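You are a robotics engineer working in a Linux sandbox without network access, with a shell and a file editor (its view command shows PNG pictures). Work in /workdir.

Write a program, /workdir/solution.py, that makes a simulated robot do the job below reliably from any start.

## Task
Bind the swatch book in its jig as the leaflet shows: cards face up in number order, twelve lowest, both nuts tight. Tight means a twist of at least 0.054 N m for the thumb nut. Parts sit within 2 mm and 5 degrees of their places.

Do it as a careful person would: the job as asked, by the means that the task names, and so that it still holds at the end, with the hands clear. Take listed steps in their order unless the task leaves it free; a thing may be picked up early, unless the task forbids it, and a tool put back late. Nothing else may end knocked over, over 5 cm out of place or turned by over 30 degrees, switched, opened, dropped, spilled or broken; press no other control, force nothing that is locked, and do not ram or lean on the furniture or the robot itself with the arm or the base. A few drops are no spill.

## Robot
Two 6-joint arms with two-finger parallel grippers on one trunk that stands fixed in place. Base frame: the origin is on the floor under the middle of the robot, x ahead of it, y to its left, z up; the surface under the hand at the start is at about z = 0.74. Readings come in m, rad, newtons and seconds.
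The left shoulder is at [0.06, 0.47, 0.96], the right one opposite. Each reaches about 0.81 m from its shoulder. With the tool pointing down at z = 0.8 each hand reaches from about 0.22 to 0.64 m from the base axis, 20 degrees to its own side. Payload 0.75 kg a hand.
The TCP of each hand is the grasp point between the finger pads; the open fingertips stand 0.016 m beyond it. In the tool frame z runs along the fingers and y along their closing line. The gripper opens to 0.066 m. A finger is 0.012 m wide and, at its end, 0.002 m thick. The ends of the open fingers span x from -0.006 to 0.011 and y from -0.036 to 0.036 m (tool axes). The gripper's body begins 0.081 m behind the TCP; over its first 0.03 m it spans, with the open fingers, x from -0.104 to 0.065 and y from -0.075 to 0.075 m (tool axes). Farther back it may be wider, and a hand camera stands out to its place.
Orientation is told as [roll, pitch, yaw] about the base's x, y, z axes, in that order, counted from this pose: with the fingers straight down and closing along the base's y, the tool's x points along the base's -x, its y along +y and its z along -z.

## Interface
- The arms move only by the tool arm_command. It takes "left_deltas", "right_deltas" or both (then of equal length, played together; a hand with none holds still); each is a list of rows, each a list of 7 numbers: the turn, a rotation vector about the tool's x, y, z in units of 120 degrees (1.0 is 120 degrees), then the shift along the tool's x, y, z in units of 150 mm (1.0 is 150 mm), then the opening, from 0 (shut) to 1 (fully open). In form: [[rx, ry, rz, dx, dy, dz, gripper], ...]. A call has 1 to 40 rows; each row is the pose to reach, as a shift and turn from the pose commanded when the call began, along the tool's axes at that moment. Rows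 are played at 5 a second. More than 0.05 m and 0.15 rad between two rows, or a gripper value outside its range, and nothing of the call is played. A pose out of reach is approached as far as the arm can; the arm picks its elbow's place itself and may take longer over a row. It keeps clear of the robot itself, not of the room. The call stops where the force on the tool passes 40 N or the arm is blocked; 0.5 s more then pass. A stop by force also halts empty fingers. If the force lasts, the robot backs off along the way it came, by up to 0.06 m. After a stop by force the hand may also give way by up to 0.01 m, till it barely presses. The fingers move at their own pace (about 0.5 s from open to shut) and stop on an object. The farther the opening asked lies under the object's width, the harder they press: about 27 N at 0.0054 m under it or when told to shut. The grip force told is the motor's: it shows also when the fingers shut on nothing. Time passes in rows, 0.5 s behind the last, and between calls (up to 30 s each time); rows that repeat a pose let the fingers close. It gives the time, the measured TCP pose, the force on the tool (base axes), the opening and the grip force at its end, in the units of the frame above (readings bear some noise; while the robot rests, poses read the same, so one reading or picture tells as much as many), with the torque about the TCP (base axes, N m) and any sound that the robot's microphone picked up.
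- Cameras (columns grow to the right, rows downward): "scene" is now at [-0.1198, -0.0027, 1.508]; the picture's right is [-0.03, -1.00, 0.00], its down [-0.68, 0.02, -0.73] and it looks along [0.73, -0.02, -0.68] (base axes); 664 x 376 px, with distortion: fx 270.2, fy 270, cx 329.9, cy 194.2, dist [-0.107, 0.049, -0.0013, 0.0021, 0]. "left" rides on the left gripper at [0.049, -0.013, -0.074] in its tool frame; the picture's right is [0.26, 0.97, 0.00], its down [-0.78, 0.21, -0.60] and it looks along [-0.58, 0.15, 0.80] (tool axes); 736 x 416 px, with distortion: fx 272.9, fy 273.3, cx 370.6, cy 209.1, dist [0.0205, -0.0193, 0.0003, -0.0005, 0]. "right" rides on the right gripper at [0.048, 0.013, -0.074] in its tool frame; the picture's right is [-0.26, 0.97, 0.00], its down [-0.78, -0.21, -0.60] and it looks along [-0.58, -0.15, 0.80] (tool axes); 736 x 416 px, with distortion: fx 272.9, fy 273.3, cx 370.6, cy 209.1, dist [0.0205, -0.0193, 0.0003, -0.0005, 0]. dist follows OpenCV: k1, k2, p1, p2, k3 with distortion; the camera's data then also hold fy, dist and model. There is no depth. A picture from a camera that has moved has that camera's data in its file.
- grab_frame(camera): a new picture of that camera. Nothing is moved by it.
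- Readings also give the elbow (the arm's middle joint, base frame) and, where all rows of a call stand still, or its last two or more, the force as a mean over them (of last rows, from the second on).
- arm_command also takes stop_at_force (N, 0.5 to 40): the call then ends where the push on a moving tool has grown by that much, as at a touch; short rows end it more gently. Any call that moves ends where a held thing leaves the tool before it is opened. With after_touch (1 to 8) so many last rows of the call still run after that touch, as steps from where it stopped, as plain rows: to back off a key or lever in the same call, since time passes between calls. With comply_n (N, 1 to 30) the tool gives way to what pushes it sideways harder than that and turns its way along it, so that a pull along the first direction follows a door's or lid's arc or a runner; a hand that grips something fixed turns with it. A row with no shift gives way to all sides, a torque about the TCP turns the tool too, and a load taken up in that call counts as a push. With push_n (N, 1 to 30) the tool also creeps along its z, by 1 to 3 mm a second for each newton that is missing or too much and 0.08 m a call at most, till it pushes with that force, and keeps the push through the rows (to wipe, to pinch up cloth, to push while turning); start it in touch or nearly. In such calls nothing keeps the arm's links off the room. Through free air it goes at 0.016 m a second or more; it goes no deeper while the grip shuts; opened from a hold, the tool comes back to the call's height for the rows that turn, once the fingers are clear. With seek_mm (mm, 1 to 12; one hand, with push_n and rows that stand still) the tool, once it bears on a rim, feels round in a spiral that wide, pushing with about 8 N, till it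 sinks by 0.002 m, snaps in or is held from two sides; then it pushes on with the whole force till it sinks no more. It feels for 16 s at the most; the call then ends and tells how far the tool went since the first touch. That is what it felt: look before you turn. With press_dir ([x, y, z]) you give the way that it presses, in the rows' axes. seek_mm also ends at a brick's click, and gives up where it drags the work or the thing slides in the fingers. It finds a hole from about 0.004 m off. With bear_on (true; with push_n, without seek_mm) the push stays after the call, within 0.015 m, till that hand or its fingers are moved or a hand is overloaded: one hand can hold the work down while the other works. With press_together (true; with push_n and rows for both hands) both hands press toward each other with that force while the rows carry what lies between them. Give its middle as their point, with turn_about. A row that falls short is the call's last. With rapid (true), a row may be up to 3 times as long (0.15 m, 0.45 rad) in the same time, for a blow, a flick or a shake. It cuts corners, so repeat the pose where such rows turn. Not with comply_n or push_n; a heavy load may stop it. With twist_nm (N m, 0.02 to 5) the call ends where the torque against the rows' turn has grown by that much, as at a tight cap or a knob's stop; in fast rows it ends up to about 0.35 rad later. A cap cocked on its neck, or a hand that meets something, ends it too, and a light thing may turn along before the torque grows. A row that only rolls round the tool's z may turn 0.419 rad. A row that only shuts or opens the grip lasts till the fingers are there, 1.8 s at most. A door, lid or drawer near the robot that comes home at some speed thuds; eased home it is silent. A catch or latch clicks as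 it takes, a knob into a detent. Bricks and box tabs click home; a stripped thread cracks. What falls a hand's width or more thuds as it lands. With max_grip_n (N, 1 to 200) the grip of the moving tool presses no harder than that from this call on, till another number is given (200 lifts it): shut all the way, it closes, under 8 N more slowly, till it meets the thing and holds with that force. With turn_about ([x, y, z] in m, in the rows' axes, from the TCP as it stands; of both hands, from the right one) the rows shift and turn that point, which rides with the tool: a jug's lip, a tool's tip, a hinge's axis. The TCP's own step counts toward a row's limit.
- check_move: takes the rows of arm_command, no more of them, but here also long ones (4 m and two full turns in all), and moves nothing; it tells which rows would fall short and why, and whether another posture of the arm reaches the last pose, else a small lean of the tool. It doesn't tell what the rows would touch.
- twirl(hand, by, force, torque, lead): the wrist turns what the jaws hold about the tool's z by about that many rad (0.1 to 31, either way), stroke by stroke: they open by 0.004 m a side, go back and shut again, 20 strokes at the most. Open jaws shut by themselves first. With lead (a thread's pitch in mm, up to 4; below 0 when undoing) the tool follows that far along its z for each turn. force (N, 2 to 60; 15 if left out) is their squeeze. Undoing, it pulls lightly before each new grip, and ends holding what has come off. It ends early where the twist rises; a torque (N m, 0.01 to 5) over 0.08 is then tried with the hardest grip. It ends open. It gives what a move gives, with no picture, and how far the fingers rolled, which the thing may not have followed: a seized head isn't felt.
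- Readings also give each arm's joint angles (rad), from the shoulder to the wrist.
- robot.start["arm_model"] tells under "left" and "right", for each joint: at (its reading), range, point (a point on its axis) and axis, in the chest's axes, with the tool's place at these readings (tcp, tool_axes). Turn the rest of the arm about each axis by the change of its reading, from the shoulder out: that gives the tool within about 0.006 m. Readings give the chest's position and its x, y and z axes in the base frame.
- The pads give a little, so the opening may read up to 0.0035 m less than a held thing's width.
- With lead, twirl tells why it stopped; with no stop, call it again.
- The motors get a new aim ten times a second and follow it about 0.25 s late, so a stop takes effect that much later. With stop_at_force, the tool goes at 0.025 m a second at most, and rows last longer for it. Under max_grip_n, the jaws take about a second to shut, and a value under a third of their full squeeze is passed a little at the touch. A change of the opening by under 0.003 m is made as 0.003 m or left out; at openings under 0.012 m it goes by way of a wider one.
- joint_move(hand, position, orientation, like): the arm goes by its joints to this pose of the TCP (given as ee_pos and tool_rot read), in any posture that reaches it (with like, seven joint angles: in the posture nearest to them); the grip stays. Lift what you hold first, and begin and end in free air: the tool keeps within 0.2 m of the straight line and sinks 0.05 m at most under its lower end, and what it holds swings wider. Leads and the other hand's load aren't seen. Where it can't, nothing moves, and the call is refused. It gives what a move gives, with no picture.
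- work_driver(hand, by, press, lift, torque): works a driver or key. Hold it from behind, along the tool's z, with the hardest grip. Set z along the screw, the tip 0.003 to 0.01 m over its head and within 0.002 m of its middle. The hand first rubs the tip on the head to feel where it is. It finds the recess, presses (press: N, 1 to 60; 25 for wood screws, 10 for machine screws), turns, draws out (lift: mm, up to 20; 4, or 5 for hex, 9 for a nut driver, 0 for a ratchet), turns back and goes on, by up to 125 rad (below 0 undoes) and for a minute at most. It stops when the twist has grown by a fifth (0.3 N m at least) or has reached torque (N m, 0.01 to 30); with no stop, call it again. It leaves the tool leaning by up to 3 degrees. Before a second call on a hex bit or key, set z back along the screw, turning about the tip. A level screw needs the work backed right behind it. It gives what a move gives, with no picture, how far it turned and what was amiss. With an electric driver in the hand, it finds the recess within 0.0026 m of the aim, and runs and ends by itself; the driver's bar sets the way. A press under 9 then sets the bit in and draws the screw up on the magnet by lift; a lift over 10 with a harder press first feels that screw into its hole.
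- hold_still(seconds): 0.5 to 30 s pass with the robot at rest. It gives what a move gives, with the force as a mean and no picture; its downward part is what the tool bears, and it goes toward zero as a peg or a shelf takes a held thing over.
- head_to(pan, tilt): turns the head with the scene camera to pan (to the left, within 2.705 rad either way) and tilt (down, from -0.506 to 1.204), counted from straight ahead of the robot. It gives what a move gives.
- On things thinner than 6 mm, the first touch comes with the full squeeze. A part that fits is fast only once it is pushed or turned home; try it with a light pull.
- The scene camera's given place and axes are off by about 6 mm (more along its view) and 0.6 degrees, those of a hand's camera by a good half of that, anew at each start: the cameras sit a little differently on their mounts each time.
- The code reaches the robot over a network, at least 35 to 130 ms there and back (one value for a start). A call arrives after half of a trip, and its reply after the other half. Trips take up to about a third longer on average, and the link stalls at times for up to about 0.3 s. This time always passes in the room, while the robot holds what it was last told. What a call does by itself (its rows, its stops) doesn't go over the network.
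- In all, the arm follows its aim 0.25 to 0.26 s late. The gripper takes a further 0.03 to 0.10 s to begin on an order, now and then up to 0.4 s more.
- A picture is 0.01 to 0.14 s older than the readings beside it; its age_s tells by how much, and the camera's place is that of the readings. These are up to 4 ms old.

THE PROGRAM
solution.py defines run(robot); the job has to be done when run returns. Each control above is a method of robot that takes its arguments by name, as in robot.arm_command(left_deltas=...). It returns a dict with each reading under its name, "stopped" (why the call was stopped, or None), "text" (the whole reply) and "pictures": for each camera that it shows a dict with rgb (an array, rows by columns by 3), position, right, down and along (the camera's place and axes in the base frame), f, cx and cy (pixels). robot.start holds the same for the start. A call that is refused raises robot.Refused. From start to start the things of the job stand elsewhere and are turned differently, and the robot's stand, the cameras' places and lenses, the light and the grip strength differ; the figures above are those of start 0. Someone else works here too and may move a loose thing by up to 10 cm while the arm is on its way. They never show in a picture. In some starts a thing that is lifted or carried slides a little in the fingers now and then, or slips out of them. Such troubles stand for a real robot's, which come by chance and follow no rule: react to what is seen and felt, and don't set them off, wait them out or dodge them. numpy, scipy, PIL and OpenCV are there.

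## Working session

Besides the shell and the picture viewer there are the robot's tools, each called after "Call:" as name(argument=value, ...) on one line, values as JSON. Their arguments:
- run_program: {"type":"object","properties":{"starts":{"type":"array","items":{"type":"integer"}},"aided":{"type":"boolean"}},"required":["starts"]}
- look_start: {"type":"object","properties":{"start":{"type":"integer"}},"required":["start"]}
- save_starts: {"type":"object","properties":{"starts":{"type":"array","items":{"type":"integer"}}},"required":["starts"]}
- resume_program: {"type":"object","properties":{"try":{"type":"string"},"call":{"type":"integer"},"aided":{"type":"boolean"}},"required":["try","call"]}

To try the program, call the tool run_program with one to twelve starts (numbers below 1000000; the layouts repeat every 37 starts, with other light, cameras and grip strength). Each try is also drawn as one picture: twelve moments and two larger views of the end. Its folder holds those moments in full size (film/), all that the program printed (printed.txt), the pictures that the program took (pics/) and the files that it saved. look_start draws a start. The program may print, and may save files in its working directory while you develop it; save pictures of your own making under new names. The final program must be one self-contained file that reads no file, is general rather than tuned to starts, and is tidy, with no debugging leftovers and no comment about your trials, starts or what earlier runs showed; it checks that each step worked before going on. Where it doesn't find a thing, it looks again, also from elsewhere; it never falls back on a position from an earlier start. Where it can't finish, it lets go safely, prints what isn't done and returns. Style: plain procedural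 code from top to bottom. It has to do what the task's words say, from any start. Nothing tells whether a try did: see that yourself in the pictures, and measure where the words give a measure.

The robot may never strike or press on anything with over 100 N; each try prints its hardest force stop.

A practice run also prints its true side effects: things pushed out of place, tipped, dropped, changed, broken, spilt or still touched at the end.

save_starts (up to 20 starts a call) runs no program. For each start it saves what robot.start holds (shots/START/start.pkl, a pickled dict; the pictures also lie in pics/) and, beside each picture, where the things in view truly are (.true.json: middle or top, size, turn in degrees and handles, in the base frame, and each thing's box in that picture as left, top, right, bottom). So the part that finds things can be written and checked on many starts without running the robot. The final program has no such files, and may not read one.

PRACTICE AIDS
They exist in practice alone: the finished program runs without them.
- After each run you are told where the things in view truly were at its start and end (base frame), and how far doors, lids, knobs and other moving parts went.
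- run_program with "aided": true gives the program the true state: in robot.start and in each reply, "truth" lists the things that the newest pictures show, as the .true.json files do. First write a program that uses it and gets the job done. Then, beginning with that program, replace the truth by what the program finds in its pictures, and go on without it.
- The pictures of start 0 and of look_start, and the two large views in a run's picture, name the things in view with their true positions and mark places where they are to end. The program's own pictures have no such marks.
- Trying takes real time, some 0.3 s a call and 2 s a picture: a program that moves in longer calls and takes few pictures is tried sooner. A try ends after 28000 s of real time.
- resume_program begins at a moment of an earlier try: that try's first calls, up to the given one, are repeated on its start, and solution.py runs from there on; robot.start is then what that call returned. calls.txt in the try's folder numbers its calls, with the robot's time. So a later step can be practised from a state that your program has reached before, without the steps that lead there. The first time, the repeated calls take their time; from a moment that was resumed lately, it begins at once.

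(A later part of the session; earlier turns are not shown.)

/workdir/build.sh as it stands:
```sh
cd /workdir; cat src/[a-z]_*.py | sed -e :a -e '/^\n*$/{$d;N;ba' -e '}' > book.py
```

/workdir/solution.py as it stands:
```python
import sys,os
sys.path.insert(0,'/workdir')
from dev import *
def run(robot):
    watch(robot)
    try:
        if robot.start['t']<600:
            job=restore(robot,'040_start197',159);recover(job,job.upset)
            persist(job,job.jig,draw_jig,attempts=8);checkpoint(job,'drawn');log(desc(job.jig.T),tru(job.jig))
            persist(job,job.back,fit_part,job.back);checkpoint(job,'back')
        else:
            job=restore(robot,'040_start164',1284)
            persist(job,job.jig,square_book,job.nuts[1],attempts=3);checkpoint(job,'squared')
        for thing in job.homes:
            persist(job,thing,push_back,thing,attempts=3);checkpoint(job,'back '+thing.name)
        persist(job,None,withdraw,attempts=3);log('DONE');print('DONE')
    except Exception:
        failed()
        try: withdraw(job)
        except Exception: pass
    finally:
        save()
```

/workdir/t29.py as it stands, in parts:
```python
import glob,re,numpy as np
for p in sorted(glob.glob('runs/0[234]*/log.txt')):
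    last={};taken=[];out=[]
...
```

```bash
cd /workdir && cat src/f_find.py
```

```text
# ---------------------------------------------------------------- finding the things

LEVEL = np.r_[[8 * MM] * 2, 0.7 * MM, [0.4 * DEG] * 2, 6 * DEG]     # doubts of a pose whose height is known,
LOOSE = np.r_[[8 * MM] * 3, [10 * DEG] * 2, 6 * DEG]                # of one that is guessed from a pattern
NEAR = np.r_[[3 * MM] * 2, 1.5 * MM, [2 * DEG] * 2, 3 * DEG]        # and of one that was measured before
FOUND, SURE = 0.71, 0.84                                            # scores from which a fit is believed


def make_thing(name, shape, number=None):
    return Record(name=name, shape=shape, T=None, number=number, placed=False)


def is_that_card(job, views, card, T):
    """Is the swatch at a pose that of this card rather than of an open one near by?  If it is hidden, the place tells."""
    colours = [colour for view in views if (colour := swatch_colour(view, T)) is not None]
    if not colours:
        return card.T is not None and off_by(T, card.T, HOLES) < 0.03
    rivals = [other for other in job.cards if (not other.placed or other.number == card.number + 1)
              and (other.T is None or norm(other.T[:2, 3] - T[:2, 3]) < 0.11)]
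    misses = {other: colour_miss(np.mean(colours, 0), SWATCH_COLOURS[other.number - 1]) for other in rivals + [card]}
    unmoved = card.T is not None and card.T[2, 3] < ON_RAILS + 5 * MM and off_by(T, card.T, HOLES) < 8 * MM
    return misses[card] < min(0.45, min(misses.values()) + 0.1 + unmoved)


def is_taken(job, thing, place):
    """Would a nut at this place be the other nut, or a hole of the bar?"""
    return any(other is not thing and other.T is not None and norm(other.T[2, 3] - place[2]) < 0.03 - 0.02 * other.placed
               and inside(*apply(inv(other.T), place)[:2], other.shape.box, 3 * MM)
               for other in job.nuts + [job.bar] * (not job.bar.placed))


def is_on_picture(job, place):
    """The flowers on the front cover can pass for brass."""
    return job.front.T is not None and inside(*apply(inv(job.front.T), place)[:2], COVER_PICTURE, 3 * MM)


def gap_under(job, thing, shape, T):
    """Points of a thing's underside, and how far they would be above the ground at a pose."""
    points = 0.8 * footprint(shape, shape.radius / 14) - UP * shape.thick
    return points, apply(T, points)[:, 2] - ground(job, apply(T, points), without=[thing, job.back])


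def resting_pose(job, bar, T, margin):
    """The pose near T in which the bar lies as low as it can on what is under it, taken with a margin."""
    level, points = level_pose(*T[:3, 3], yaw_of(T)), footprint(BAR, 3 * MM)
    slopes = np.array(list(itertools.product(np.linspace(-0.6, 0.6, 61), repeat=2)))
    heights = (ground(job, apply(level, points), margin, [bar]) - slopes @ points[:, :2].T).max(1)
    best = np.argmin(heights + 1 * MM * norm(slopes, axis=1))
    return level @ pose(UP * (heights[best] + BAR_THICK - T[2, 3]), turn(turn_onto(UP, np.r_[-slopes[best], 1])))


def lay_bar(job, fit):
    """Pictures hardly tell how the narrow bar is tipped: give its fit the nearest resting pose, or doubt it."""
    rests = [resting_pose(job, job.bar, fit.T, margin) for margin in (-2.5 * MM, 0, 2 * MM)]
    misses = [off_by(rest, fit.T, corners_of(BAR)) for rest in rests]
    if min(misses) < 3.5 * MM:
        fit.T = rests[np.argmin(misses)]
    else:
        fit.score *= 0.93


def likelihood(job, thing, shape, T):
    """A factor that favours poses in which a thing lies flat and borne, and makes up for a lying nut's faint outline."""
    points, gap = gap_under(job, thing, shape, T)
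    if T[2, 3] < TABLE - 8 * MM or (thing in job.nuts and is_taken(job, thing, T[:3, 3])):
        return 0.0
    if np.median(gap) < -2.5 * MM or (shape.box is not PLATE and is_on_picture(job, T[:3, 3])):
        return 0.8
    borne = points[np.abs(gap) < 1.8 * MM, :2]
    if len(borne) and tilt_of(T) < 2.5 * DEG and np.all(borne.min(0) * borne.max(0) <= 0):
        return 1.06 if shape is LYING_NUT else 1.0
    on_post = job.back.placed and norm(apply(inv(job.back.T), T[:3, 3])[:2] - HOLES[:, :2], axis=1).min() < 4 * MM
    return 0.85 if thing in job.nuts and not on_post else 0.94


def fit_thing(job, views, thing, guess, doubt, close=False, shape=None):
    """Fit a thing to the views from a guess, and give the fit a score between 0 and 1."""
    holder, shape = next((arm for arm in job.arms if arm.held is thing), None), shape or thing.shape
    if thing in job.nuts and tilt_of(guess) < 5 * DEG:
        doubt = np.r_[doubt[:3], np.minimum(doubt[3:5], 0.7 * DEG), 20 * DEG if shape is LYING_NUT else 0.1 * DEG]
    fit = fit_edges(views, shape, guess, doubt, close, holder.T[:3, :3] if holder else np.eye(3))
    stuff = 1.0 if holder else max(shape.stuff(view, fit.T) for view in views)
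    enough = 0.15 if holder else 0.25 if close else 0.45
    fit.shape, fit.score = shape, fit.support * min(1.0, fit.seen / enough) * min(1.0, stuff / 0.75)
    if fit.score > 0.3 and not holder and thing is not job.jig:
        if shape is BAR and fit.T[2, 3] < ON_RAILS + 15 * MM:
            lay_bar(job, fit)
        fit.score *= not thing.number or is_that_card(job, views, thing, fit.T)
        fit.score *= 1.0 if thing.placed else likelihood(job, thing, shape, fit.T)
    return fit


def fit_both_ways(job, views, thing, shape, guess):
    """Fits from a guess as it is, and from where its line of sight has the thing lying flat."""
    flat, ray = level_pose(*guess[:3, 3], yaw_of(guess)), guess[:3, 3] - views[-1].T[:3, 3]
    if thing is job.jig or thing.placed:
        return [fit_thing(job, views, thing, shifted(flat, *ray * (height_of(job, thing) - flat[2, 3]) / ray[2]), LEVEL)]
    for _ in range(2):
        flat = shifted(flat, *-ray * np.percentile(gap_under(job, thing, shape, flat)[1], 8) / ray[2])
    return [fit_thing(job, views, thing, T, doubt, shape=shape) for T, doubt in ((guess, LOOSE), (flat, LEVEL))]


def height_of(job, thing):
    return TABLE + JIG_BASE if thing is job.jig else thing.T[2, 3]


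def accept(thing, fit):
    """Take a fit as a thing's pose; what is in the book keeps its height and tilt."""
    if thing.placed:
        move_along([thing], thing.T, fit.T)
    else:
        thing.T, thing.shape = fit.T, fit.shape


def ranked(fits):
    return sorted(fits, key=lambda fit: -fit.score)


def look_for(job, view, thing, centre, span):
    """The fits of a thing in a view within span of a centre, the best first."""
    shape, known = NUT if thing in job.nuts else BAR if thing is job.bar else thing.shape, thing is job.jig or thing.placed
    areas = [((*centre[:2], height_of(job, thing) if known else TABLE + 11 * MM), span)]
    if not known and job.jig.T is not None and norm(job.jig.T[:2, 3] - centre[:2]) < span + 0.08:
        levels = [job.back.T[2, 3] + z + shape.thick for z in (stack_height(job), POST_HEIGHT)] if job.back.placed else []
        areas += [((*job.jig.T[:2, 3], z), 0.08) for z in levels + [TABLE + 30 * MM]]
    guesses = [guess @ level_pose(0, 0, 0, yaw) for area in areas for name in shape.found_in
               for guess in find_pattern(view, shape, name, *area)[:8 if thing.number else 4]
               for yaw in (0, np.pi)[:1 + (shape in (BACK, JIG))]]
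    guesses = sorted((T for T in guesses if shape.stuff(view, T) > 0.15), key=lambda T: -shape.stuff(view, T))
    fits = ranked(fit for guess in guesses for fit in fit_both_ways(job, [view], thing, shape, guess))
    if not known and not any(fit.score > SURE for fit in fits):
        tilts = [pose(R=turn(np.array(way) * 16 * DEG)) for way in ((1, 0, 0), (-1, 0, 0), (0, 1, 0), (0, -1, 0))]
        starts = guesses[:2] + [fit.T for fit in fits[:2]]
        fits += [fit_thing(job, [view], thing, T @ tilt, LOOSE, shape=shape) for T in starts for tilt in tilts]
        if shape is NUT and span < 0.05 and not any(fit.score > FOUND for fit in fits):
            fits += [fit for T in starts for yaw in ALL_ROUND[:12:2]
                     for fit in fit_both_ways(job, [view], thing, LYING_NUT, level_pose(*T[:3, 3], yaw))]
        if shape is BAR and span < 0.05 and not any(fit.score > FOUND for fit in fits):
            standing = [fit_both_ways(job, [view], thing, STANDING_BAR, T @ pose((x * MM, 0, 0)))[1]
                        for T in starts for x in (-8, -4, 0, 4, 8)]
            fits += [fit for fit in standing if fit.score > 0.9]
    return ranked(fits)


def view_of(job, arm, thing):
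    """A picture from a hand's camera, without the posts and the bar where they stand in front of a thing."""
    view = hand_view(arm)
    if job.back.placed and thing.shape in (CARD, FRONT, BAR):
        for hole in HOLES:
            mask_out(view, apply(job.back.T, [hole + (x * 4 * MM, y * 4 * MM, z) for x in (1, -1) for y in (1, -1)
                                              for z in (stack_height(job), POST_HEIGHT)]), 2)
    if job.bar.placed and thing is job.front:
        mask_out(view, apply(job.bar.T, corners_of(BAR)), 3)
    return view


def sight(job, view, thing):
    """Measure a thing anew at or near the place where it is believed to be, and tell if it is there."""
    fits = [fit_thing(job, [view], thing, thing.T, NEAR if thing.shape.box is PLATE and not thing.placed else LEVEL, True)]
    if fits[0].score < SURE:
        fits[0].score += 0.03
        if thing.shape in (BAR, BACK) and not thing.placed:
            fits.append(fit_thing(job, [view], thing, thing.T, np.r_[LOOSE[:2], 3 * MM, LOOSE[3:]], True))
        fits = ranked(fits + look_for(job, view, thing, thing.T[:3, 3], 0.03))
    as_expected = fits[0].shape is thing.shape and off_by(fits[0].T, thing.T, np.zeros(3)) < 2.5 * MM
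    if fits[0].score + 0.06 * as_expected < FOUND:
        return False
    accept(thing, fits[0])
    return True


def nearer_arm(job, point):
    return min(job.arms, key=lambda arm: norm(arm.shoulder - point))


def close_look(job, thing, near, span, least=FOUND):
    """Look for a thing near a pose from two sides.  Gives the score if it was found with at least that, or else zero.

    The jig is looked at from the side of its stripe.
    """
    point, views, fits = near[:3, 3], [], []
    arm = nearer_arm(job, apply(near, (0.3, 0, 0)) if thing is job.jig else point)
    distance = 0.13 + 0.75 * min(thing.shape.radius, 0.1) + 0.8 * max(0.0, span - 0.04)
    for swing in (-30 * DEG, 35 * DEG):
        travel(job, arm, view_pose(arm, point, facing_yaw(arm, point) + swing, distance))
        views.append(view_of(job, arm, thing))
        fits = ranked(fits + look_for(job, views[-1], thing, point, span)[:3])
        if fits and fits[0].score > 0.6:
            point = fits[0].T[:3, 3]
    joint = [fit for single in fits[:5] for fit in fit_both_ways(job, views, thing, single.shape, single.T)]
    if thing.T is not None and not least > FOUND:
        joint.append(fit_thing(job, views, thing, thing.T, LEVEL, True))
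    for fit in ranked(joint) + [fit for fit in fits if fit.score > SURE]:
        if fit.score > least:
            accept(thing, fit)
            return fit.score
    return 0.0


def is_worth_a_look(fit, examined):
    """Is a fit promising, and better than any that was examined at its place?"""
    return fit.score > 0.48 and not any(fit.shape is old.shape and fit.score < old.score + 0.1
                                        and off_by(fit.T, old.T, np.zeros(3)) < 15 * MM for old in examined)


def search(job, things, near):
    """Look over the table, beginning near a point, until all of the things are found."""
    if not things:
        return
    scores, examined = {thing: FOUND for thing in things}, []
    spots = [np.array([x, y, TABLE]) for x in (0.28, 0.42, 0.56, 0.68) for y in np.arange(-0.55, 0.56, 0.22)]
    spots = sorted((spot for spot in spots if ground(job, spot[None], 0.03) < FREE_AIR), key=lambda spot: norm(spot - near))
    for swing in (0, 60 * DEG):
        for spot in spots:
            arm = nearer_arm(job, spot)
            travel(job, arm, view_pose(arm, spot, facing_yaw(arm, spot) + swing, 0.25))
            view = view_of(job, arm, things[0])
            for thing in [thing for thing in things if scores[thing] < SURE]:
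                promising = (fit for fit in look_for(job, view, thing, spot, 0.2) if is_worth_a_look(fit, examined))
                for fit in itertools.islice(promising, 2):
                    if scores[thing] < SURE:
                        examined.append(fit)
                        scores[thing] = close_look(job, thing, fit.T, 0.03, scores[thing]) or scores[thing]
            if min(scores.values()) >= SURE:
                return
        if min(scores.values()) > FOUND:
            return
    raise Lost("not found: " + ", ".join(thing.name for thing in things if scores[thing] == FOUND))


def locate(job, thing):
    """Find a thing again that is not where it was."""
    height = np.clip(thing.T[2, 3], TABLE, ground(job, thing.T[None, :3, 3], 0.02, [thing])[0] + 0.02)
    near = shifted(thing.T, z=height - thing.T[2, 3])
    if not (close_look(job, thing, near, 0.04) or close_look(job, thing, near, 0.15)):
        search(job, [thing], near[:3, 3])


def move_along(things, before, after):
    """Shift and turn things over the table as one of them has gone from one pose to another."""
    slide = level_pose(*after[:2, 3], 0, yaw_of(after)) @ inv(level_pose(*before[:2, 3], 0, yaw_of(before)))
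    for thing in things:
        thing.T = slide @ thing.T


def book_of(job):
    return [job.jig] + [part for part in job.parts if part.placed]


def board_under(job, thing):
    return next((board for board in job.boards if thing.T[2, 3] > BOARD_TOP + 2 * MM
                 and inside(*apply(inv(board.T), thing.T[:3, 3])[:2], board.shape.box)), None)


def with_load(job, carrier):
    """The jig or a board, and the parts on it."""
    if carrier is job.jig:
        return book_of(job)
    return [carrier] + [part for part in job.parts if not part.placed and board_under(job, part) is carrier]


def locate_board(job, board):
    """Measure a board anew by the outline of its nearer half; what lies on it has gone along."""
    arm, point = nearer_arm(job, board.T[:3, 3]), board.T[:3, 3] - (0.1, 0, 0)
    travel(job, arm, view_pose(arm, point, facing_yaw(arm, point), 0.3))
    view, doubt = hand_view(arm), np.r_[[15 * MM] * 2, 0.5 * MM, [0.2 * DEG] * 2, 4 * DEG]
    fits = [fit_edges([view], board.shape, shifted(board.T, x, y), doubt, True)
            for x, y in itertools.product((0, 0.02, -0.02), repeat=2)]
    fit = max(fits, key=lambda fit: fit.support - off_by(fit.T, board.T))
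    if fit.support > 0.55 and fit.seen > 0.2:
        move_along(with_load(job, board), board.T, fit.T)


def locate_book(job):
    """Find the jig again, by the uppermost sheet in it if there is one."""
    top = [thing for thing in book_of(job) if thing.shape not in (BAR, NUT)][-1]
    before = top.T
    if close_look(job, top, before, 0.04) or close_look(job, top, before, 0.15):
        after, top.T = top.T, before
        move_along(book_of(job), before, after)
```

```bash
cd /workdir && grep -H -E "TROUBLE.*(not where it was|missed the jig|missed the .* board)" runs/03[2-9]*/log.txt runs/040*/log.txt | cut -c1-130 | sed 's#runs/##; s#/log.txt##' | head -50
```

```text
032_start45:[181 324s r320 v69] TROUBLE the first nut is not where it was; trying again
032_start45:[473 963s r855 v206] TROUBLE the first nut is not where it was; trying again
032_start45:[647 1334s r1150 v287] TROUBLE the first nut is not where it was; trying again
032_start45:[663 1368s r1177 v294] TROUBLE the first nut is not where it was; trying again
032_start45:[715 1480s r1313 v307] TROUBLE the first nut is not where it was; trying again
032_start45:[1587 3464s r2933 v706] TROUBLE the card 10 is not where it was; trying again
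032_start45:[1745 3800s r3114 v779] TROUBLE the card 10 is not where it was; trying again
032_start45:[1877 4079s r3287 v841] TROUBLE the card 10 is not where it was; trying again
032_start45:[2029 4403s r3506 v912] TROUBLE the card 10 is not where it was; trying again
032_start45:[2089 4537s r3612 v940] TROUBLE the card 10 is not where it was; trying again
032_start45:[2149 4670s r3713 v968] TROUBLE the card 10 is not where it was; trying again
032_start45:[2359 5114s r4036 v1068] TROUBLE the card 10 is not where it was; trying again
032_start45:[2483 5383s r4224 v1126] TROUBLE the card 10 is not where it was; trying again
032_start45:[3167 6911s r5410 v1453] TROUBLE the spine bar is not where it was; trying again
032_start45:[3183 6942s r5433 v1460] TROUBLE the spine bar is not where it was; trying again
032_start45:[3199 6974s r5455 v1467] TROUBLE the spine bar is not where it was; trying again
032_start45:[3219 7027s r5510 v1475] TROUBLE the first nut is not where it was; trying again
032_start47:[244 432s r423 v79] TROUBLE the fingers have missed the right board; trying again
032_start47:[267 478s r461 v85] TROUBLE the fingers have missed the right board; trying again
032_start47:[291 526s r497 v91] TROUBLE the fingers have missed the right board; trying again
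032_start47:[313 572s r533 v97] TROUBLE the fingers have missed the right board; trying again
032_start47:[435 796s r735 v130] TROUBLE the second nut is not where it was; trying again
032_start56:[180 328s r332 v79] TROUBLE the spine bar is not where it was; trying again
032_start56:[1120 2054s r1743 v519] TROUBLE the spine bar is not where it was; trying again
032_start56:[1876 3491s r2935 v868] TROUBLE the spine bar is not where it was; trying again
032_start56:[2600 4856s r3867 v1203] TROUBLE the spine bar is not where it was; trying again
032_start56:[3428 6501s r5071 v1580] TROUBLE the spine bar is not where it was; trying again
033_start39:[483 706s r755 v116] TROUBLE the card 2 is not where it was; trying again
034_start110:[310 565s r500 v107] TROUBLE the spine bar is not where it was; trying again
034_start84:[182 328s r299 v61] TROUBLE the second nut is not where it was; trying again
034_start98:[266 506s r485 v97] TROUBLE the spine bar is not where it was; trying again
035_start136:[168 321s r288 v68] TROUBLE the back cover is not where it was; trying again
038_start160:[569 1149s r1065 v222] TROUBLE the spine bar is not where it was; trying again
038_start160:[590 1203s r1114 v230] TROUBLE the spine bar is not where it was; trying again
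039_start28:[219 381s r282 v76] TROUBLE the first nut is not where it was; trying again
039_start30:[269 457s r344 v85] TROUBLE the second nut is not where it was; trying again
039_start30:[286 489s r371 v91] TROUBLE the second nut is not where it was; trying again
040_start164:[906 1462s r1660 v230] TROUBLE the first nut is not where it was; trying again
040_start164:[1087 1712s r2397 v253] TROUBLE the second nut is not where it was; trying again
040_start164:[1291 2003s r3216 v278] TROUBLE the front cover is not where it was; trying again
040_start164:[1301 2029s r3236 v283] TROUBLE the front cover is not where it was; trying again
040_start197:[124 244s r199 v55] TROUBLE the fingers have missed the jig; trying again
```

```bash
cd /workdir && sh build.sh && cp book.py solution.py && cp book.py final_v1.py && cp -r src src_v6 && python -m pyflakes solution.py 2>&1 | head; python -c "import solution; print('ok')"; wc solution.py; md5sum solution.py
```

```text
python3.13: No module named pyflakes
ok
  2175  14689 106019 solution.py
7356b77b03fda98c487c35ff903c043b  solution.py
```

Call:
run_program(starts=[300,301,302,303])

```text
start 300: the program ran to its end; ended at 1429 s after 987 calls; force stops 0; side effects: none; picture: runs/044_start300/film.png
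truly, at the start (base frame, m): binding jig middle [0.435, 0.01, 0.757], turned -90.0 degrees; back cover middle [0.497, -0.42, 0.771], turned -172.0 degrees; lemon yellow swatch card middle [0.466, 0.203, 0.755], turned -93.0 degrees; ochre swatch card middle [0.368, -0.172, 0.755], turned -92.0 degrees; orange swatch card middle [0.309, 0.361, 0.755], turned -93.0 degrees; scarlet swatch card middle [0.547, 0.199, 0.755], turned -93.0 degrees; rose swatch card middle [0.443, -0.324, 0.755], turned -92.0 degrees; violet swatch card middle [0.391, 0.357, 0.755], turned -93.0 degrees; ultramarine swatch card middle [0.362, -0.322, 0.755], turned -92.0 degrees; turquoise swatch card middle [0.473, 0.353, 0.755], turned -93.0 degrees; sap green swatch card middle [0.302, 0.211, 0.755], turned -93.0 degrees; burnt sienna swatch card middle [0.45, -0.176, 0.755], turned -92.0 degrees; slate grey swatch card middle [0.555, 0.349, 0.755], turned -93.0 degrees; lamp black swatch card middle [0.384, 0.207, 0.755], turned -93.0 degrees; front cover middle [0.532, -0.179, 0.755], turned -92.0 degrees; spine bar middle [0.616, -0.299, 0.742], turned 38.0 degrees
truly, at the end (base frame, m): binding jig middle [0.421, 0.039, 0.757], turned -84.0 degrees; back cover middle [0.421, 0.038, 0.795], turned -84.0 degrees; lemon yellow swatch card middle [0.42, 0.038, 0.804], turned -85.0 degrees; ochre swatch card middle [0.42, 0.038, 0.801], turned -85.0 degrees; orange swatch card middle [0.42, 0.038, 0.798], turned -85.0 degrees; scarlet swatch card middle [0.42, 0.038, 0.795], turned -85.0 degrees; rose swatch card middle [0.42, 0.038, 0.793], turned -85.0 degrees; ultramarine swatch card middle [0.42, 0.039, 0.787], turned -85.0 degrees; turquoise swatch card middle [0.42,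 0.038, 0.784], turned -84.0 degrees; sap green swatch card middle [0.421, 0.038, 0.781], turned -84.0 degrees; burnt sienna swatch card middle [0.421, 0.038, 0.778], turned -84.0 degrees; lamp black swatch card middle [0.421, 0.038, 0.772], turned -84.0 degrees; front cover middle [0.421, 0.038, 0.807], turned -84.0 degrees; spine bar middle [0.416, 0.092, 0.811], turned 95.0 degrees; thumb nut middle [0.398, 0.09, 0.819], turned 7.0 degrees; thumb nut middle [0.433, 0.094, 0.819], turned -156.0 degrees
the front cover is not where it was; trying again
The swatch book is bound.

start 301: the program ran to its end; ended at 1753 s after 1075 calls; force stops 0; side effects: none; picture: runs/044_start301/film.png
truly, at the start (base frame, m): binding jig middle [0.485, 0.01, 0.757], turned -90.0 degrees; back cover middle [0.669, -0.375, 0.774], turned -1.0 degrees; lemon yellow swatch card middle [0.525, 0.24, 0.755], turned -85.0 degrees; ochre swatch card middle [0.432, -0.171, 0.755], turned -91.0 degrees; orange swatch card middle [0.347, 0.374, 0.755], turned -85.0 degrees; scarlet swatch card middle [0.606, 0.248, 0.755], turned -85.0 degrees; rose swatch card middle [0.511, -0.323, 0.755], turned -91.0 degrees; violet swatch card middle [0.429, 0.382, 0.755], turned -85.0 degrees; ultramarine swatch card middle [0.429, -0.321, 0.755], turned -91.0 degrees; turquoise swatch card middle [0.511, 0.389, 0.755], turned -85.0 degrees; sap green swatch card middle [0.361, 0.225, 0.755], turned -85.0 degrees; burnt sienna swatch card middle [0.514, -0.173, 0.755], turned -91.0 degrees; slate grey swatch card middle [0.592, 0.397, 0.755], turned -85.0 degrees; lamp black swatch card middle [0.443, 0.232, 0.755], turned -85.0 degrees; front cover middle [0.596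, -0.174, 0.755], turned -91.0 degrees; spine bar middle [0.33, -0.23, 0.748], turned -178.0 degrees
truly, at the end (base frame, m): binding jig middle [0.438, 0.014, 0.757], turned -89.0 degrees; lemon yellow swatch card middle [0.435, 0.014, 0.804], turned -91.0 degrees; violet swatch card middle [0.435, 0.014, 0.79], turned -91.0 degrees; burnt sienna swatch card middle [0.437, 0.014, 0.778], turned -89.0 degrees; front cover middle [0.437, 0.014, 0.807], turned -89.0 degrees; spine bar middle [0.333, -0.236, 0.748], turned -174.0 degrees; thumb nut middle [0.373, -0.355, 0.751], turned -118.0 degrees; card rest middle [0.477, 0.311, 0.747], turned -85.0 degrees; cover rest middle [0.47, -0.243, 0.747], turned -92.0 degrees
the jig is not where it was; trying again
the jig is not where it was; trying again
the jig is not where it was; trying again
the jig is not where it was; trying again
the jig is not where it was; trying again
the jig is not where it was; trying again
the right arm falls short; trying again
stopped in row 24 (right hand): the held thing left the tool; trying again
not found: spine bar; trying again
Stopped: not found: spine bar.  Not done: spine bar, first nut, second nut

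start 302: the program ran to its end; ended at 1684 s after 1109 calls; force stops 0; side effects: none; picture: runs/044_start302/film.png
truly, at the start (base frame, m): binding jig middle [0.485, 0.06, 0.757], turned -90.0 degrees; back cover middle [0.636, -0.343, 0.777], turned 154.0 degrees; lemon yellow swatch card middle [0.492, 0.251, 0.755], turned -88.0 degrees; ochre swatch card middle [0.429, -0.138, 0.755], turned -93.0 degrees; orange swatch card middle [0.323, 0.395, 0.755], turned -88.0 degrees; scarlet swatch card middle [0.574, 0.254, 0.755], turned -88.0 degrees; rose swatch card middle [0.503, -0.293, 0.755], turned -93.0 degrees; violet swatch card middle [0.405, 0.398, 0.755], turned -88.0 degrees; ultramarine swatch card middle [0.421, -0.288, 0.755], turned -93.0 degrees; turquoise swatch card middle [0.487, 0.401, 0.755], turned -88.0 degrees; sap green swatch card middle [0.329, 0.245, 0.755], turned -88.0 degrees; burnt sienna swatch card middle [0.511, -0.143, 0.755], turned -93.0 degrees; slate grey swatch card middle [0.569, 0.404, 0.755], turned -88.0 degrees; lamp black swatch card middle [0.41, 0.248, 0.755], turned -88.0 degrees; front cover middle [0.593, -0.148, 0.755], turned -93.0 degrees; spine bar middle [0.363, -0.171, 0.754], turned 40.0 degrees
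truly, at the end (base frame, m): binding jig middle [0.488, 0.078, 0.757], turned -89.0 degrees; back cover middle [0.487, 0.077, 0.795], turned -89.0 degrees; lemon yellow swatch card middle [0.486, 0.077, 0.804], turned -90.0 degrees; ochre swatch card middle [0.487, 0.077, 0.801], turned -90.0 degrees; scarlet swatch card middle [0.487, 0.077, 0.795], turned -90.0 degrees; rose swatch card middle [0.486, 0.077, 0.793], turned -90.0 degrees; ultramarine swatch card middle [0.487, 0.077, 0.787], turned -90.0 degrees; turquoise swatch card middle [0.486, 0.078, 0.784], turned -90.0 degrees; sap green swatch card middle [0.487, 0.077, 0.781], turned -89.0 degrees; burnt sienna swatch card middle [0.486, 0.078, 0.778], turned -90.0 degrees; slate grey swatch card middle [0.487, 0.077, 0.775], turned -89.0 degrees; lamp black swatch card middle [0.487, 0.077, 0.772], turned -89.0 degrees; front cover middle [0.488, 0.077, 0.807], turned -89.0 degrees; spine bar middle [0.486, 0.131, 0.811], turned 91.0 degrees; thumb nut middle [0.505, 0.131, 0.819], turned 35.0 degrees; thumb nut middle [0.469, 0.131, 0.819], turned -108.0 degrees
stopped in row 6 (left hand): the held thing left the tool; trying again
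The swatch book is bound.

start 303: the program ran to its end; ended at 2460 s after 1401 calls; force stops 1, the hardest at 40 N; side effects: none; picture: runs/044_start303/film.png
truly, at the start (base frame, m): binding jig middle [0.485, -0.04, 0.757], turned -90.0 degrees; back cover middle [0.669, -0.363, 0.77], turned 71.0 degrees; lemon yellow swatch card middle [0.514, 0.151, 0.755], turned -86.0 degrees; ochre swatch card middle [0.431, -0.249, 0.755], turned -93.0 degrees; orange swatch card middle [0.34, 0.289, 0.755], turned -86.0 degrees; scarlet swatch card middle [0.596, 0.156, 0.755], turned -86.0 degrees; rose swatch card middle [0.506, -0.403, 0.755], turned -93.0 degrees; violet swatch card middle [0.422, 0.295, 0.755], turned -86.0 degrees; ultramarine swatch card middle [0.424, -0.399, 0.755], turned -93.0 degrees; turquoise swatch card middle [0.504, 0.3, 0.755], turned -86.0 degrees; sap green swatch card middle [0.351, 0.14, 0.755], turned -86.0 degrees; burnt sienna swatch card middle [0.513, -0.253, 0.755], turned -93.0 degrees; slate grey swatch card middle [0.586, 0.306, 0.755], turned -86.0 degrees; lamp black swatch card middle [0.432, 0.145, 0.755], turned -86.0 degrees; front cover middle [0.595, -0.257, 0.755], turned -93.0 degrees; spine bar middle [0.358, -0.434, 0.748], turned 12.0 degrees
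truly, at the end (base frame, m): binding jig middle [0.375, -0.044, 0.757], turned -92.0 degrees; back cover middle [0.355, 0.068, 0.772], turned 177.0 degrees; lemon yellow swatch card middle [0.356, 0.079, 0.774], turned 177.0 degrees; ochre swatch card middle [0.356, 0.076, 0.774], turned 177.0 degrees; orange swatch card middle [0.356, 0.073, 0.774], turned 177.0 degrees; scarlet swatch card middle [0.356, 0.07, 0.774], turned 178.0 degrees; rose swatch card middle [0.355, 0.067, 0.774], turned 178.0 degrees; violet swatch card middle [0.355, 0.064, 0.773], turned 178.0 degrees; ultramarine swatch card middle [0.355, 0.061, 0.769], turned 177.0 degrees; turquoise swatch card middle [0.355, 0.058, 0.769], turned 177.0 degrees; sap green swatch card middle [0.355, 0.055, 0.769], turned 177.0 degrees; burnt sienna swatch card middle [0.355, 0.052, 0.768], turned 177.0 degrees; slate grey swatch card middle [0.355, 0.049, 0.768], turned 177.0 degrees; lamp black swatch card middle [0.355, 0.046, 0.768], turned 177.0 degrees; front cover middle [0.356, 0.083, 0.774], turned 177.0 degrees; spine bar middle [0.411, 0.083, 0.775], turned 177.0 degrees
not found: second nut; trying again
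stopped in row 6 (left hand): the held thing left the tool; trying again
the spine bar is not where it was; trying again
the first nut is not on its post; trying again
the first nut does not lie where it was put; trying again
the hand does not show the first nut as it should; trying again
the first nut is not where it was; trying again
the first nut is not where it was; trying again
the first nut is not where it was; trying again
Stopped: stopped in row 17 (left hand): the force on the tool passed its limit at 40 N (the readings are from after the stop).  Not done: first nut, second nut
```

```bash
cd /workdir; ls runs/044_start301 runs/044_start301/pics | head -20; ls runs/044_start301/pics | wc -l; ls runs/044_start303/pics | wc -l; tail -5 runs/044_start301/calls.txt | cut -c1-200; ls runs/044_start303/film
```

```text
runs/044_start301:
calls.txt
film
film.png
pics
printed.txt
solution.py

runs/044_start301/pics:
000_left.json
000_left.png
000_right.json
000_right.png
000_scene.json
000_scene.png
003_left.json
003_left.png
007_right.json
007_right.png
009_left.json
644
856
1071 1746.7 s arm_command
1072 1746.7 s grab_frame
1073 1748.8 s arm_command
1074 1748.9 s grab_frame
1075 1752.8 s arm_command
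00_0s.png
01_55s.png
02_134s.png
03_216s.png
04_345s.png
05_542s.png
06_838s.png
07_1037s.png
08_1278s.png
09_1573s.png
10_2043s.png
11_2460s.png
```

View /workdir/runs/044_start303/film.png

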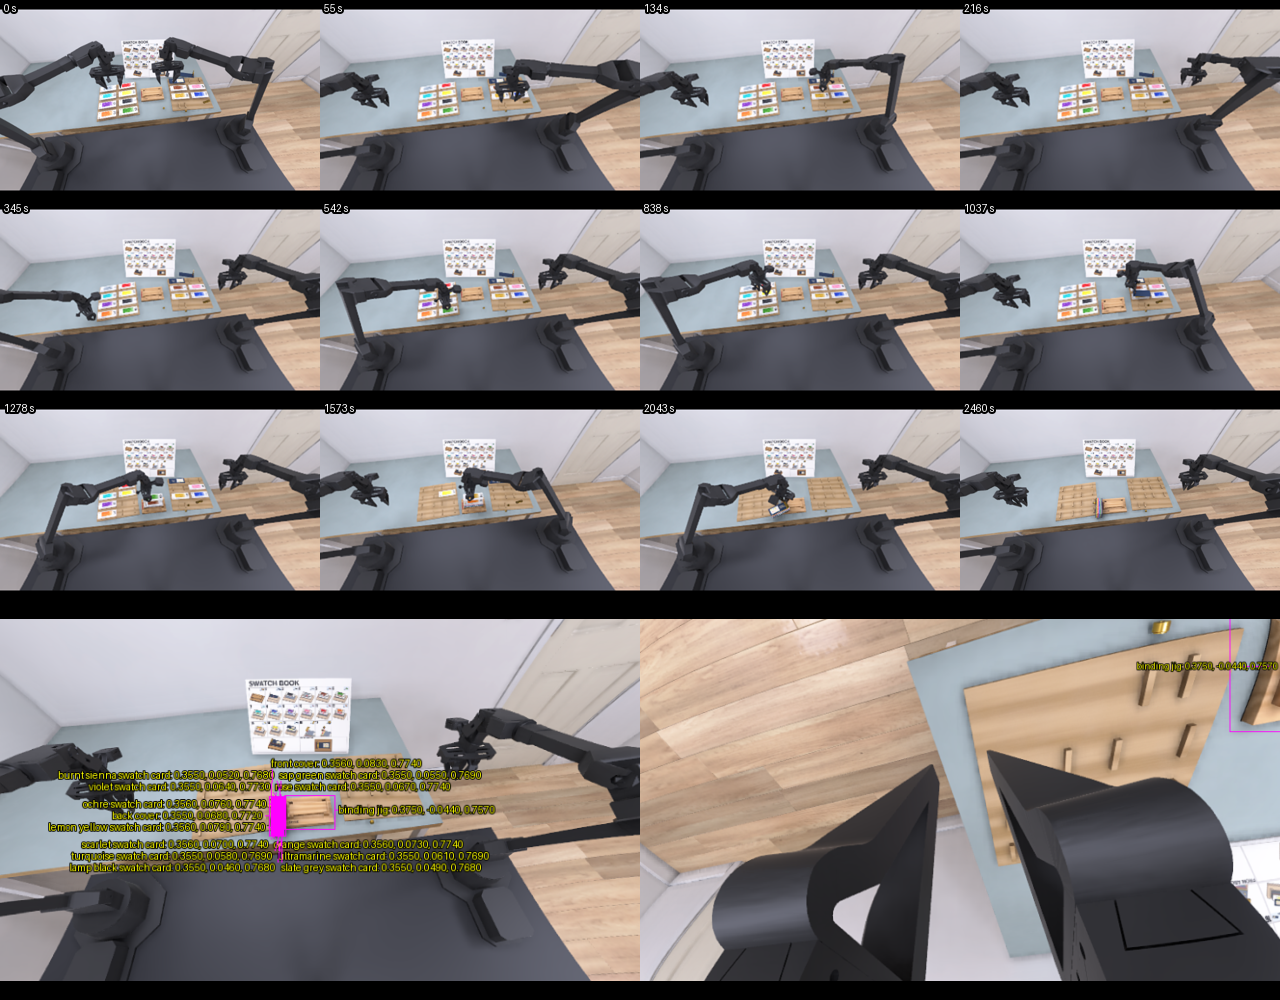

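Call:
save_starts(starts=[300,301,302,303])

```text
shots/300: start.pkl, pics/000_scene.true.json, pics/000_right.true.json, pics/000_left.true.json
shots/301: start.pkl, pics/000_scene.true.json, pics/000_right.true.json, pics/000_left.true.json
shots/302: start.pkl, pics/000_scene.true.json, pics/000_right.true.json, pics/000_left.true.json
shots/303: start.pkl, pics/000_scene.true.json, pics/000_right.true.json, pics/000_left.true.json
```

```bash
cd /workdir && cat off.py show.py mont.py; ls runs/044_start301/pics | grep png | tr '\n' ' ' | sed 's/.png//g; s/_left/L/g; s/_right/R/g'; cat runs/044_start301/pics/009_left.json | tr -d ' \n' | cut -c1-600
```

```text
# offline replay helpers
from show import *
import dev
dev.log=lambda *a:None
_L={}
def LOG(run):
    if run not in _L: _L.clear();_L[run]=pickle.load(open(f'/workdir/runs/{run}/log.pkl','rb'))
    return _L[run]
def job_at(run,call):
    L=LOG(run);c=max([k for k in L['ck'] if k<=call] or [min(L['ck'])]);job=restore(None,run,c);job.by={t.name:t for t in job.things};return job
def V(run,k): return load_view(LOG(run)['views'][k])
def replay(job,run,ks,f,*a):
    vs=[V(run,k) for k in ks];it=iter(vs);VIEWS.append(dict(marks=[]))
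    book.travel=lambda *a:None;book.hand_view=lambda arm:next(it)
    return f(job,*a),vs
# show.py run cols scale idx...   (views from log.pkl, with mask outline and fits); env CROP=x0,y0,x1,y1
from dev import *
import os
def outline(v,sc=1):
    im=cv2.resize(v.rgb.astype(np.uint8),None,fx=sc,fy=sc,interpolation=cv2.INTER_AREA if sc<1 else cv2.INTER_CUBIC)
    for s,T in getattr(v,'marks',[])*(not os.environ.get('PLAIN')):
        shape=SH[s] if isinstance(s,str) else (posts_shape if s<.041 else barred_posts_shape)(HOLES,s)
        for e in shape.edges(apply(inv(T),v.T[:3,3])):
            for u in project(v,apply(T,e[:,:3])): cv2.circle(im,tuple(((u+.5)*sc-.5).round().astype(int)),int(sc>=1),(0,255,0) if isinstance(s,str) else (255,0,255),-1)
    return im
def grid(ims,cols,out):
    H=max(i.shape[0] for i in ims);W=max(i.shape[1] for i in ims);M=np.zeros(((len(ims)+cols-1)//cols*H,cols*W,3),np.uint8)
    for k,i in enumerate(ims): M[k//cols*H:k//cols*H+i.shape[0],k%cols*W:k%cols*W+i.shape[1]]=i
    cv2.imwrite(out,M[...,::-1])
if __name__=='__main__':
    L=pickle.load(open(f'runs/{sys.argv[1]}/log.pkl','rb'));cols=int(sys.argv[2]);sc=float(sys.argv[3]);ims=[]
    idx=[]
    for a in sys.argv[4:]: idx+=list(range(*map(int,a.split(':')))) if ':' in a else [int(a)]
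    for k in idx:
        v=load_view(L['views'][k]);im=outline(v,sc)
        if os.environ.get('CROP'): a,b,c,d=(int(int(x)*sc) for x in os.environ['CROP'].split(','));im=im[b:d,a:c].copy()
        cv2.putText(im,f'{k} {v.side} {v.tag}',(4,im.shape[0]-6),0,.5,(255,0,255),1);ims.append(im)
    grid(ims,cols,'pics/m.png')
import sys,numpy as np,cv2
from PIL import Image
# mont.py out cols scale files...
out,cols,sc=sys.argv[1],int(sys.argv[2]),float(sys.argv[3])
ims=[]
for f in sys.argv[4:]:
    im=np.array(Image.open(f).convert('RGB'))
    if ('left' in f or 'right' in f) and 'film' not in f and 'dbg' not in f: im=im[::-1,::-1]
    im=cv2.resize(im,None,fx=sc,fy=sc,interpolation=cv2.INTER_CUBIC if sc>1 else cv2.INTER_AREA)
    cv2.putText(im,f.split('/')[-1][:-4],(4,14),0,0.5,(255,0,255),1)
    ims.append(im)
H=max(i.shape[0] for i in ims);W=max(i.shape[1] for i in ims)
rows=(len(ims)+cols-1)//cols
M=np.zeros((rows*H,cols*W,3),np.uint8)
for k,i in enumerate(ims): M[k//cols*H:k//cols*H+i.shape[0],k%cols*W:k%cols*W+i.shape[1]]=i
Image.fromarray(M).save(out)
000L 000R 000_scene 003L 007R 009L 012L 014L 017L 019L 021L 024L 026L 029L 031L 034L 036L 040R 043R 045R 048R 050R 052R 055R 057R 060R 062R 065R 067R 071L 074L 078R 080R 083R 085R 088R 090R 093R 095R 098R 1000R 1002R 1004R 1006R 1008R 100R 1010R 1012R 1014R 1016R 1018R 1020R 1023R 1025R 1028L 102R 1030L 1033R 1035R 1037R 1039R 1041R 1044L 1047R 1049R 1051R 1053R 1055R 1058L 105R 1060L 1062L 1065L 1067L 1069L 1071L 1073L 1075L 1078R 107R 1080R 1082R 1084R 1086R 1088R 1090R 1092R 1095L 1097L 1100R 1102R 1104R 1107L 110R 1110R 1114L 1116L 1118L 1120L 1122L 1124L 1126L 1128L 112R 1130L 1132L 1134L 1136L 1138L 114R 117R 119R 121R 125L 127L 145L 148L 151R 161R 164R 171R 175R 182R 184R 195R 200R 204L 215L 217L 219L 233L 237L 239L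 248L 250L 252L 267L 271L 274R 285R 287R 301R 306R 309L 317L 319L 336L 341L 343L 350L 353L 360L 365L 368R 377R 379R 390R 395R 398L 405L 407L 424L 429L 432R 442R 444R 454R 459R 463L 471L 473L 475L 483L 488L 491L 501L 503L 505L 515L 519L 523R 530R 532R 544R 549R 553L 562L 564L 566L 576L 580L 584R 593R 595R 601R 606R 610L 622L 624L 634L 637R 646R 648R 650R 652R 662L 664L 668R 670R 672R 675R 682R 684R 686R 688R 699L 701L 704R 706R 708R 711R 719R 721R 723R 725R 736L 738L 741R 743R 745R 748R 755R 757R 760R 762R 772L 774L 777R 779R 781R 783R 785R 788R 795R 797R 799R 801R 811L 813L 816R 818R 820R 824R 832R 834R 836R 838R 849L 851L 856R 858R 860R 863R 865R 867R 869R 871R 873R 875R 877R 879R 881R 883R 885R 888L 890L 893R 895R 897R 900L 904R 907L 909L 911L 913L 915L 917L 919L 921L 923L 926R 928R 930R 933L 935L 939R 941R 943R 945R 947R 950L 952L 955R 957R 959R 962L 965R 968L 970L 972L 975L 977L 979L 981L 983L 985L 987L 989L 991L 993L 996R 998R {"position":[0.262,0.2925,1.0764],"right":[-0.2489,0.9684,-0.0165],"down":[0.7769,0.2098,0.5937],"along":[0.5783,0.1349,-0.8045],"f":272.9,"cx":370.6,"cy":209.1,"fy":273.3,"dist":[0.0205,-0.0193,0.0003,-0.0005,0],"model":"radial","age_s":0.029}
```

```bash
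cd /workdir && cat > pv.py <<'E'
# pv.py RUN cols scale a:b|n ...  pictures of a standalone run by file number; env CROP
import sys,glob,os,cv2,numpy as np
run=sys.argv[1];cols=int(sys.argv[2]);sc=float(sys.argv[3])
F={int(os.path.basename(f).split('_')[0]):f for f in glob.glob(f'runs/{run}/pics/*.png') if 'scene' not in f}
ks=[]
for a in sys.argv[4:]:
    if ':' in a: lo,hi=map(int,a.split(':'));ks+=[k for k in sorted(F) if lo<=k<=hi]
    else: ks.append(int(a))
ims=[]
for k in ks:
    im=cv2.imread(F[k])
    if os.environ.get('CROP'): a,b,c,d=map(int,os.environ['CROP'].split(','));im=im[b:d,a:c]
    im=cv2.resize(im,None,fx=sc,fy=sc,interpolation=cv2.INTER_CUBIC if sc>1 else cv2.INTER_AREA)
    cv2.putText(im,os.path.basename(F[k])[:-4],(4,im.shape[0]-6),0,.5,(255,0,255),1);ims.append(im)
H,W=ims[0].shape[:2];M=np.zeros(((len(ims)+cols-1)//cols*H,cols*W,3),np.uint8)
for k,i in enumerate(ims): M[k//cols*H:k//cols*H+H,k%cols*W:k%cols*W+W]=i
cv2.imwrite('pics/m.png',M)
E
python pv.py 044_start301 4 .5 634:708
```

```text
(no output)
```

View /workdir/pics/m.png

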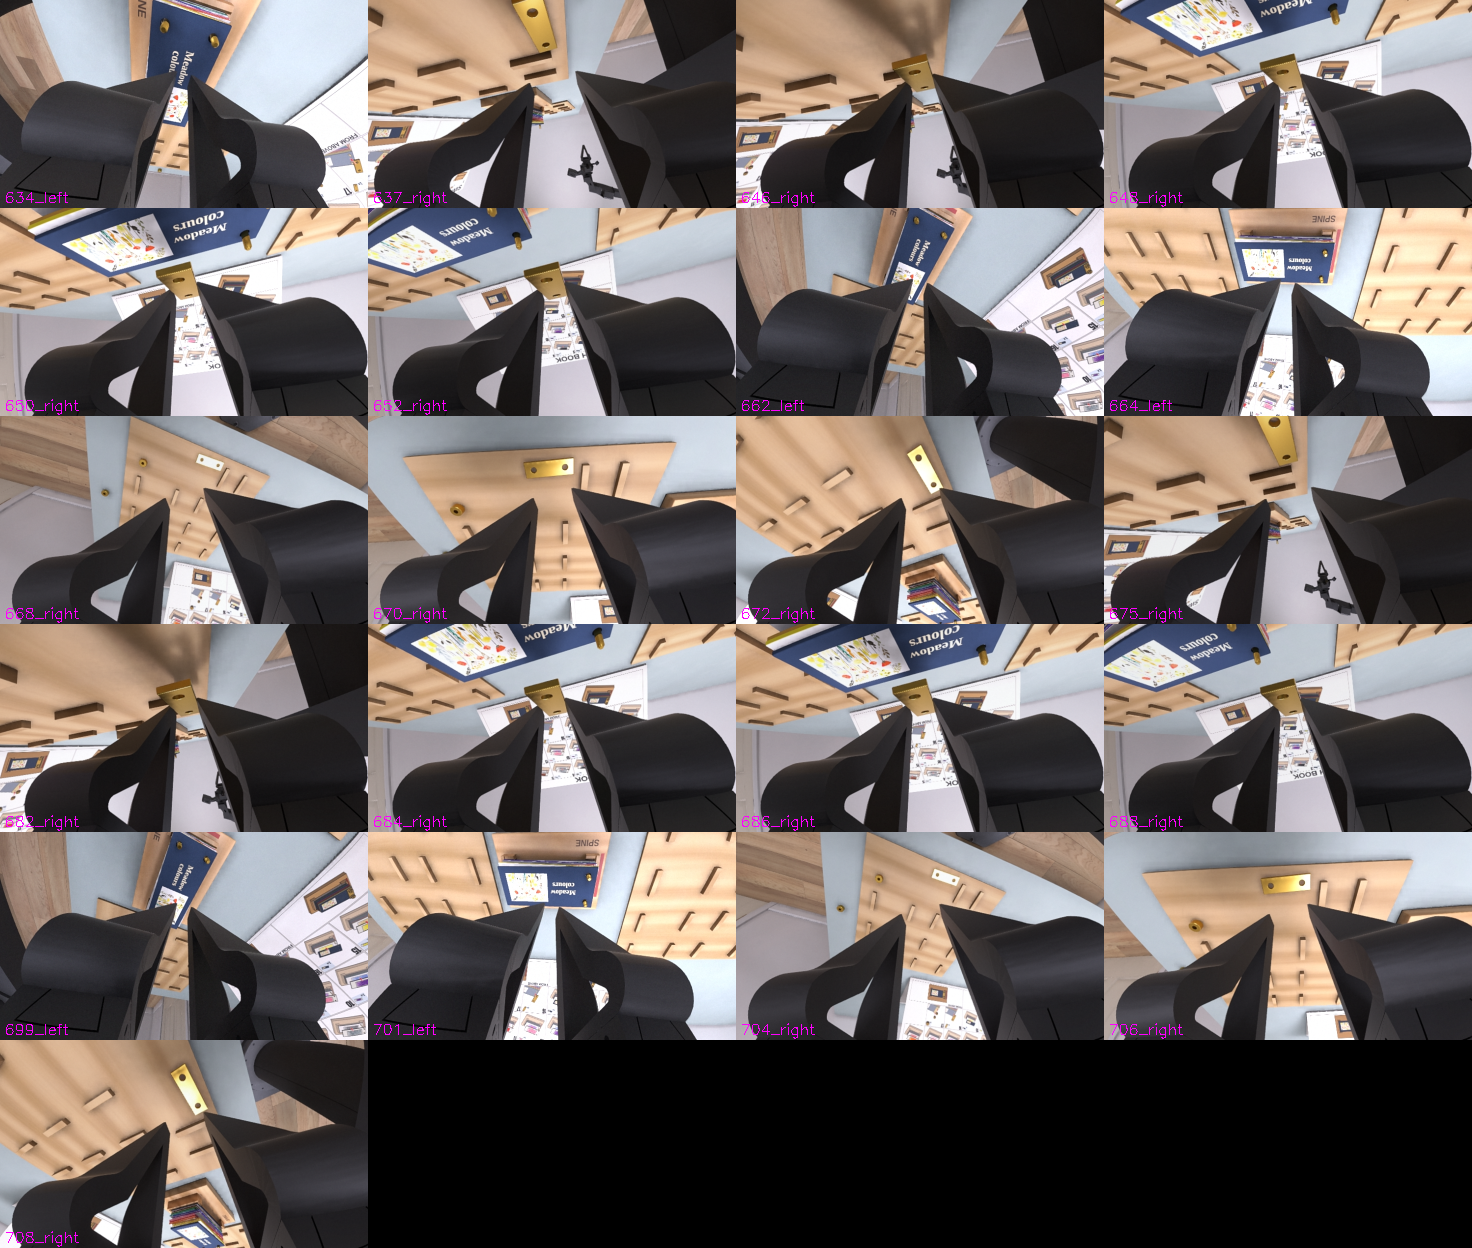

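```bash
cd /workdir && python pv.py 044_start301 4 .5 816:890
```

```text
(no output)
```

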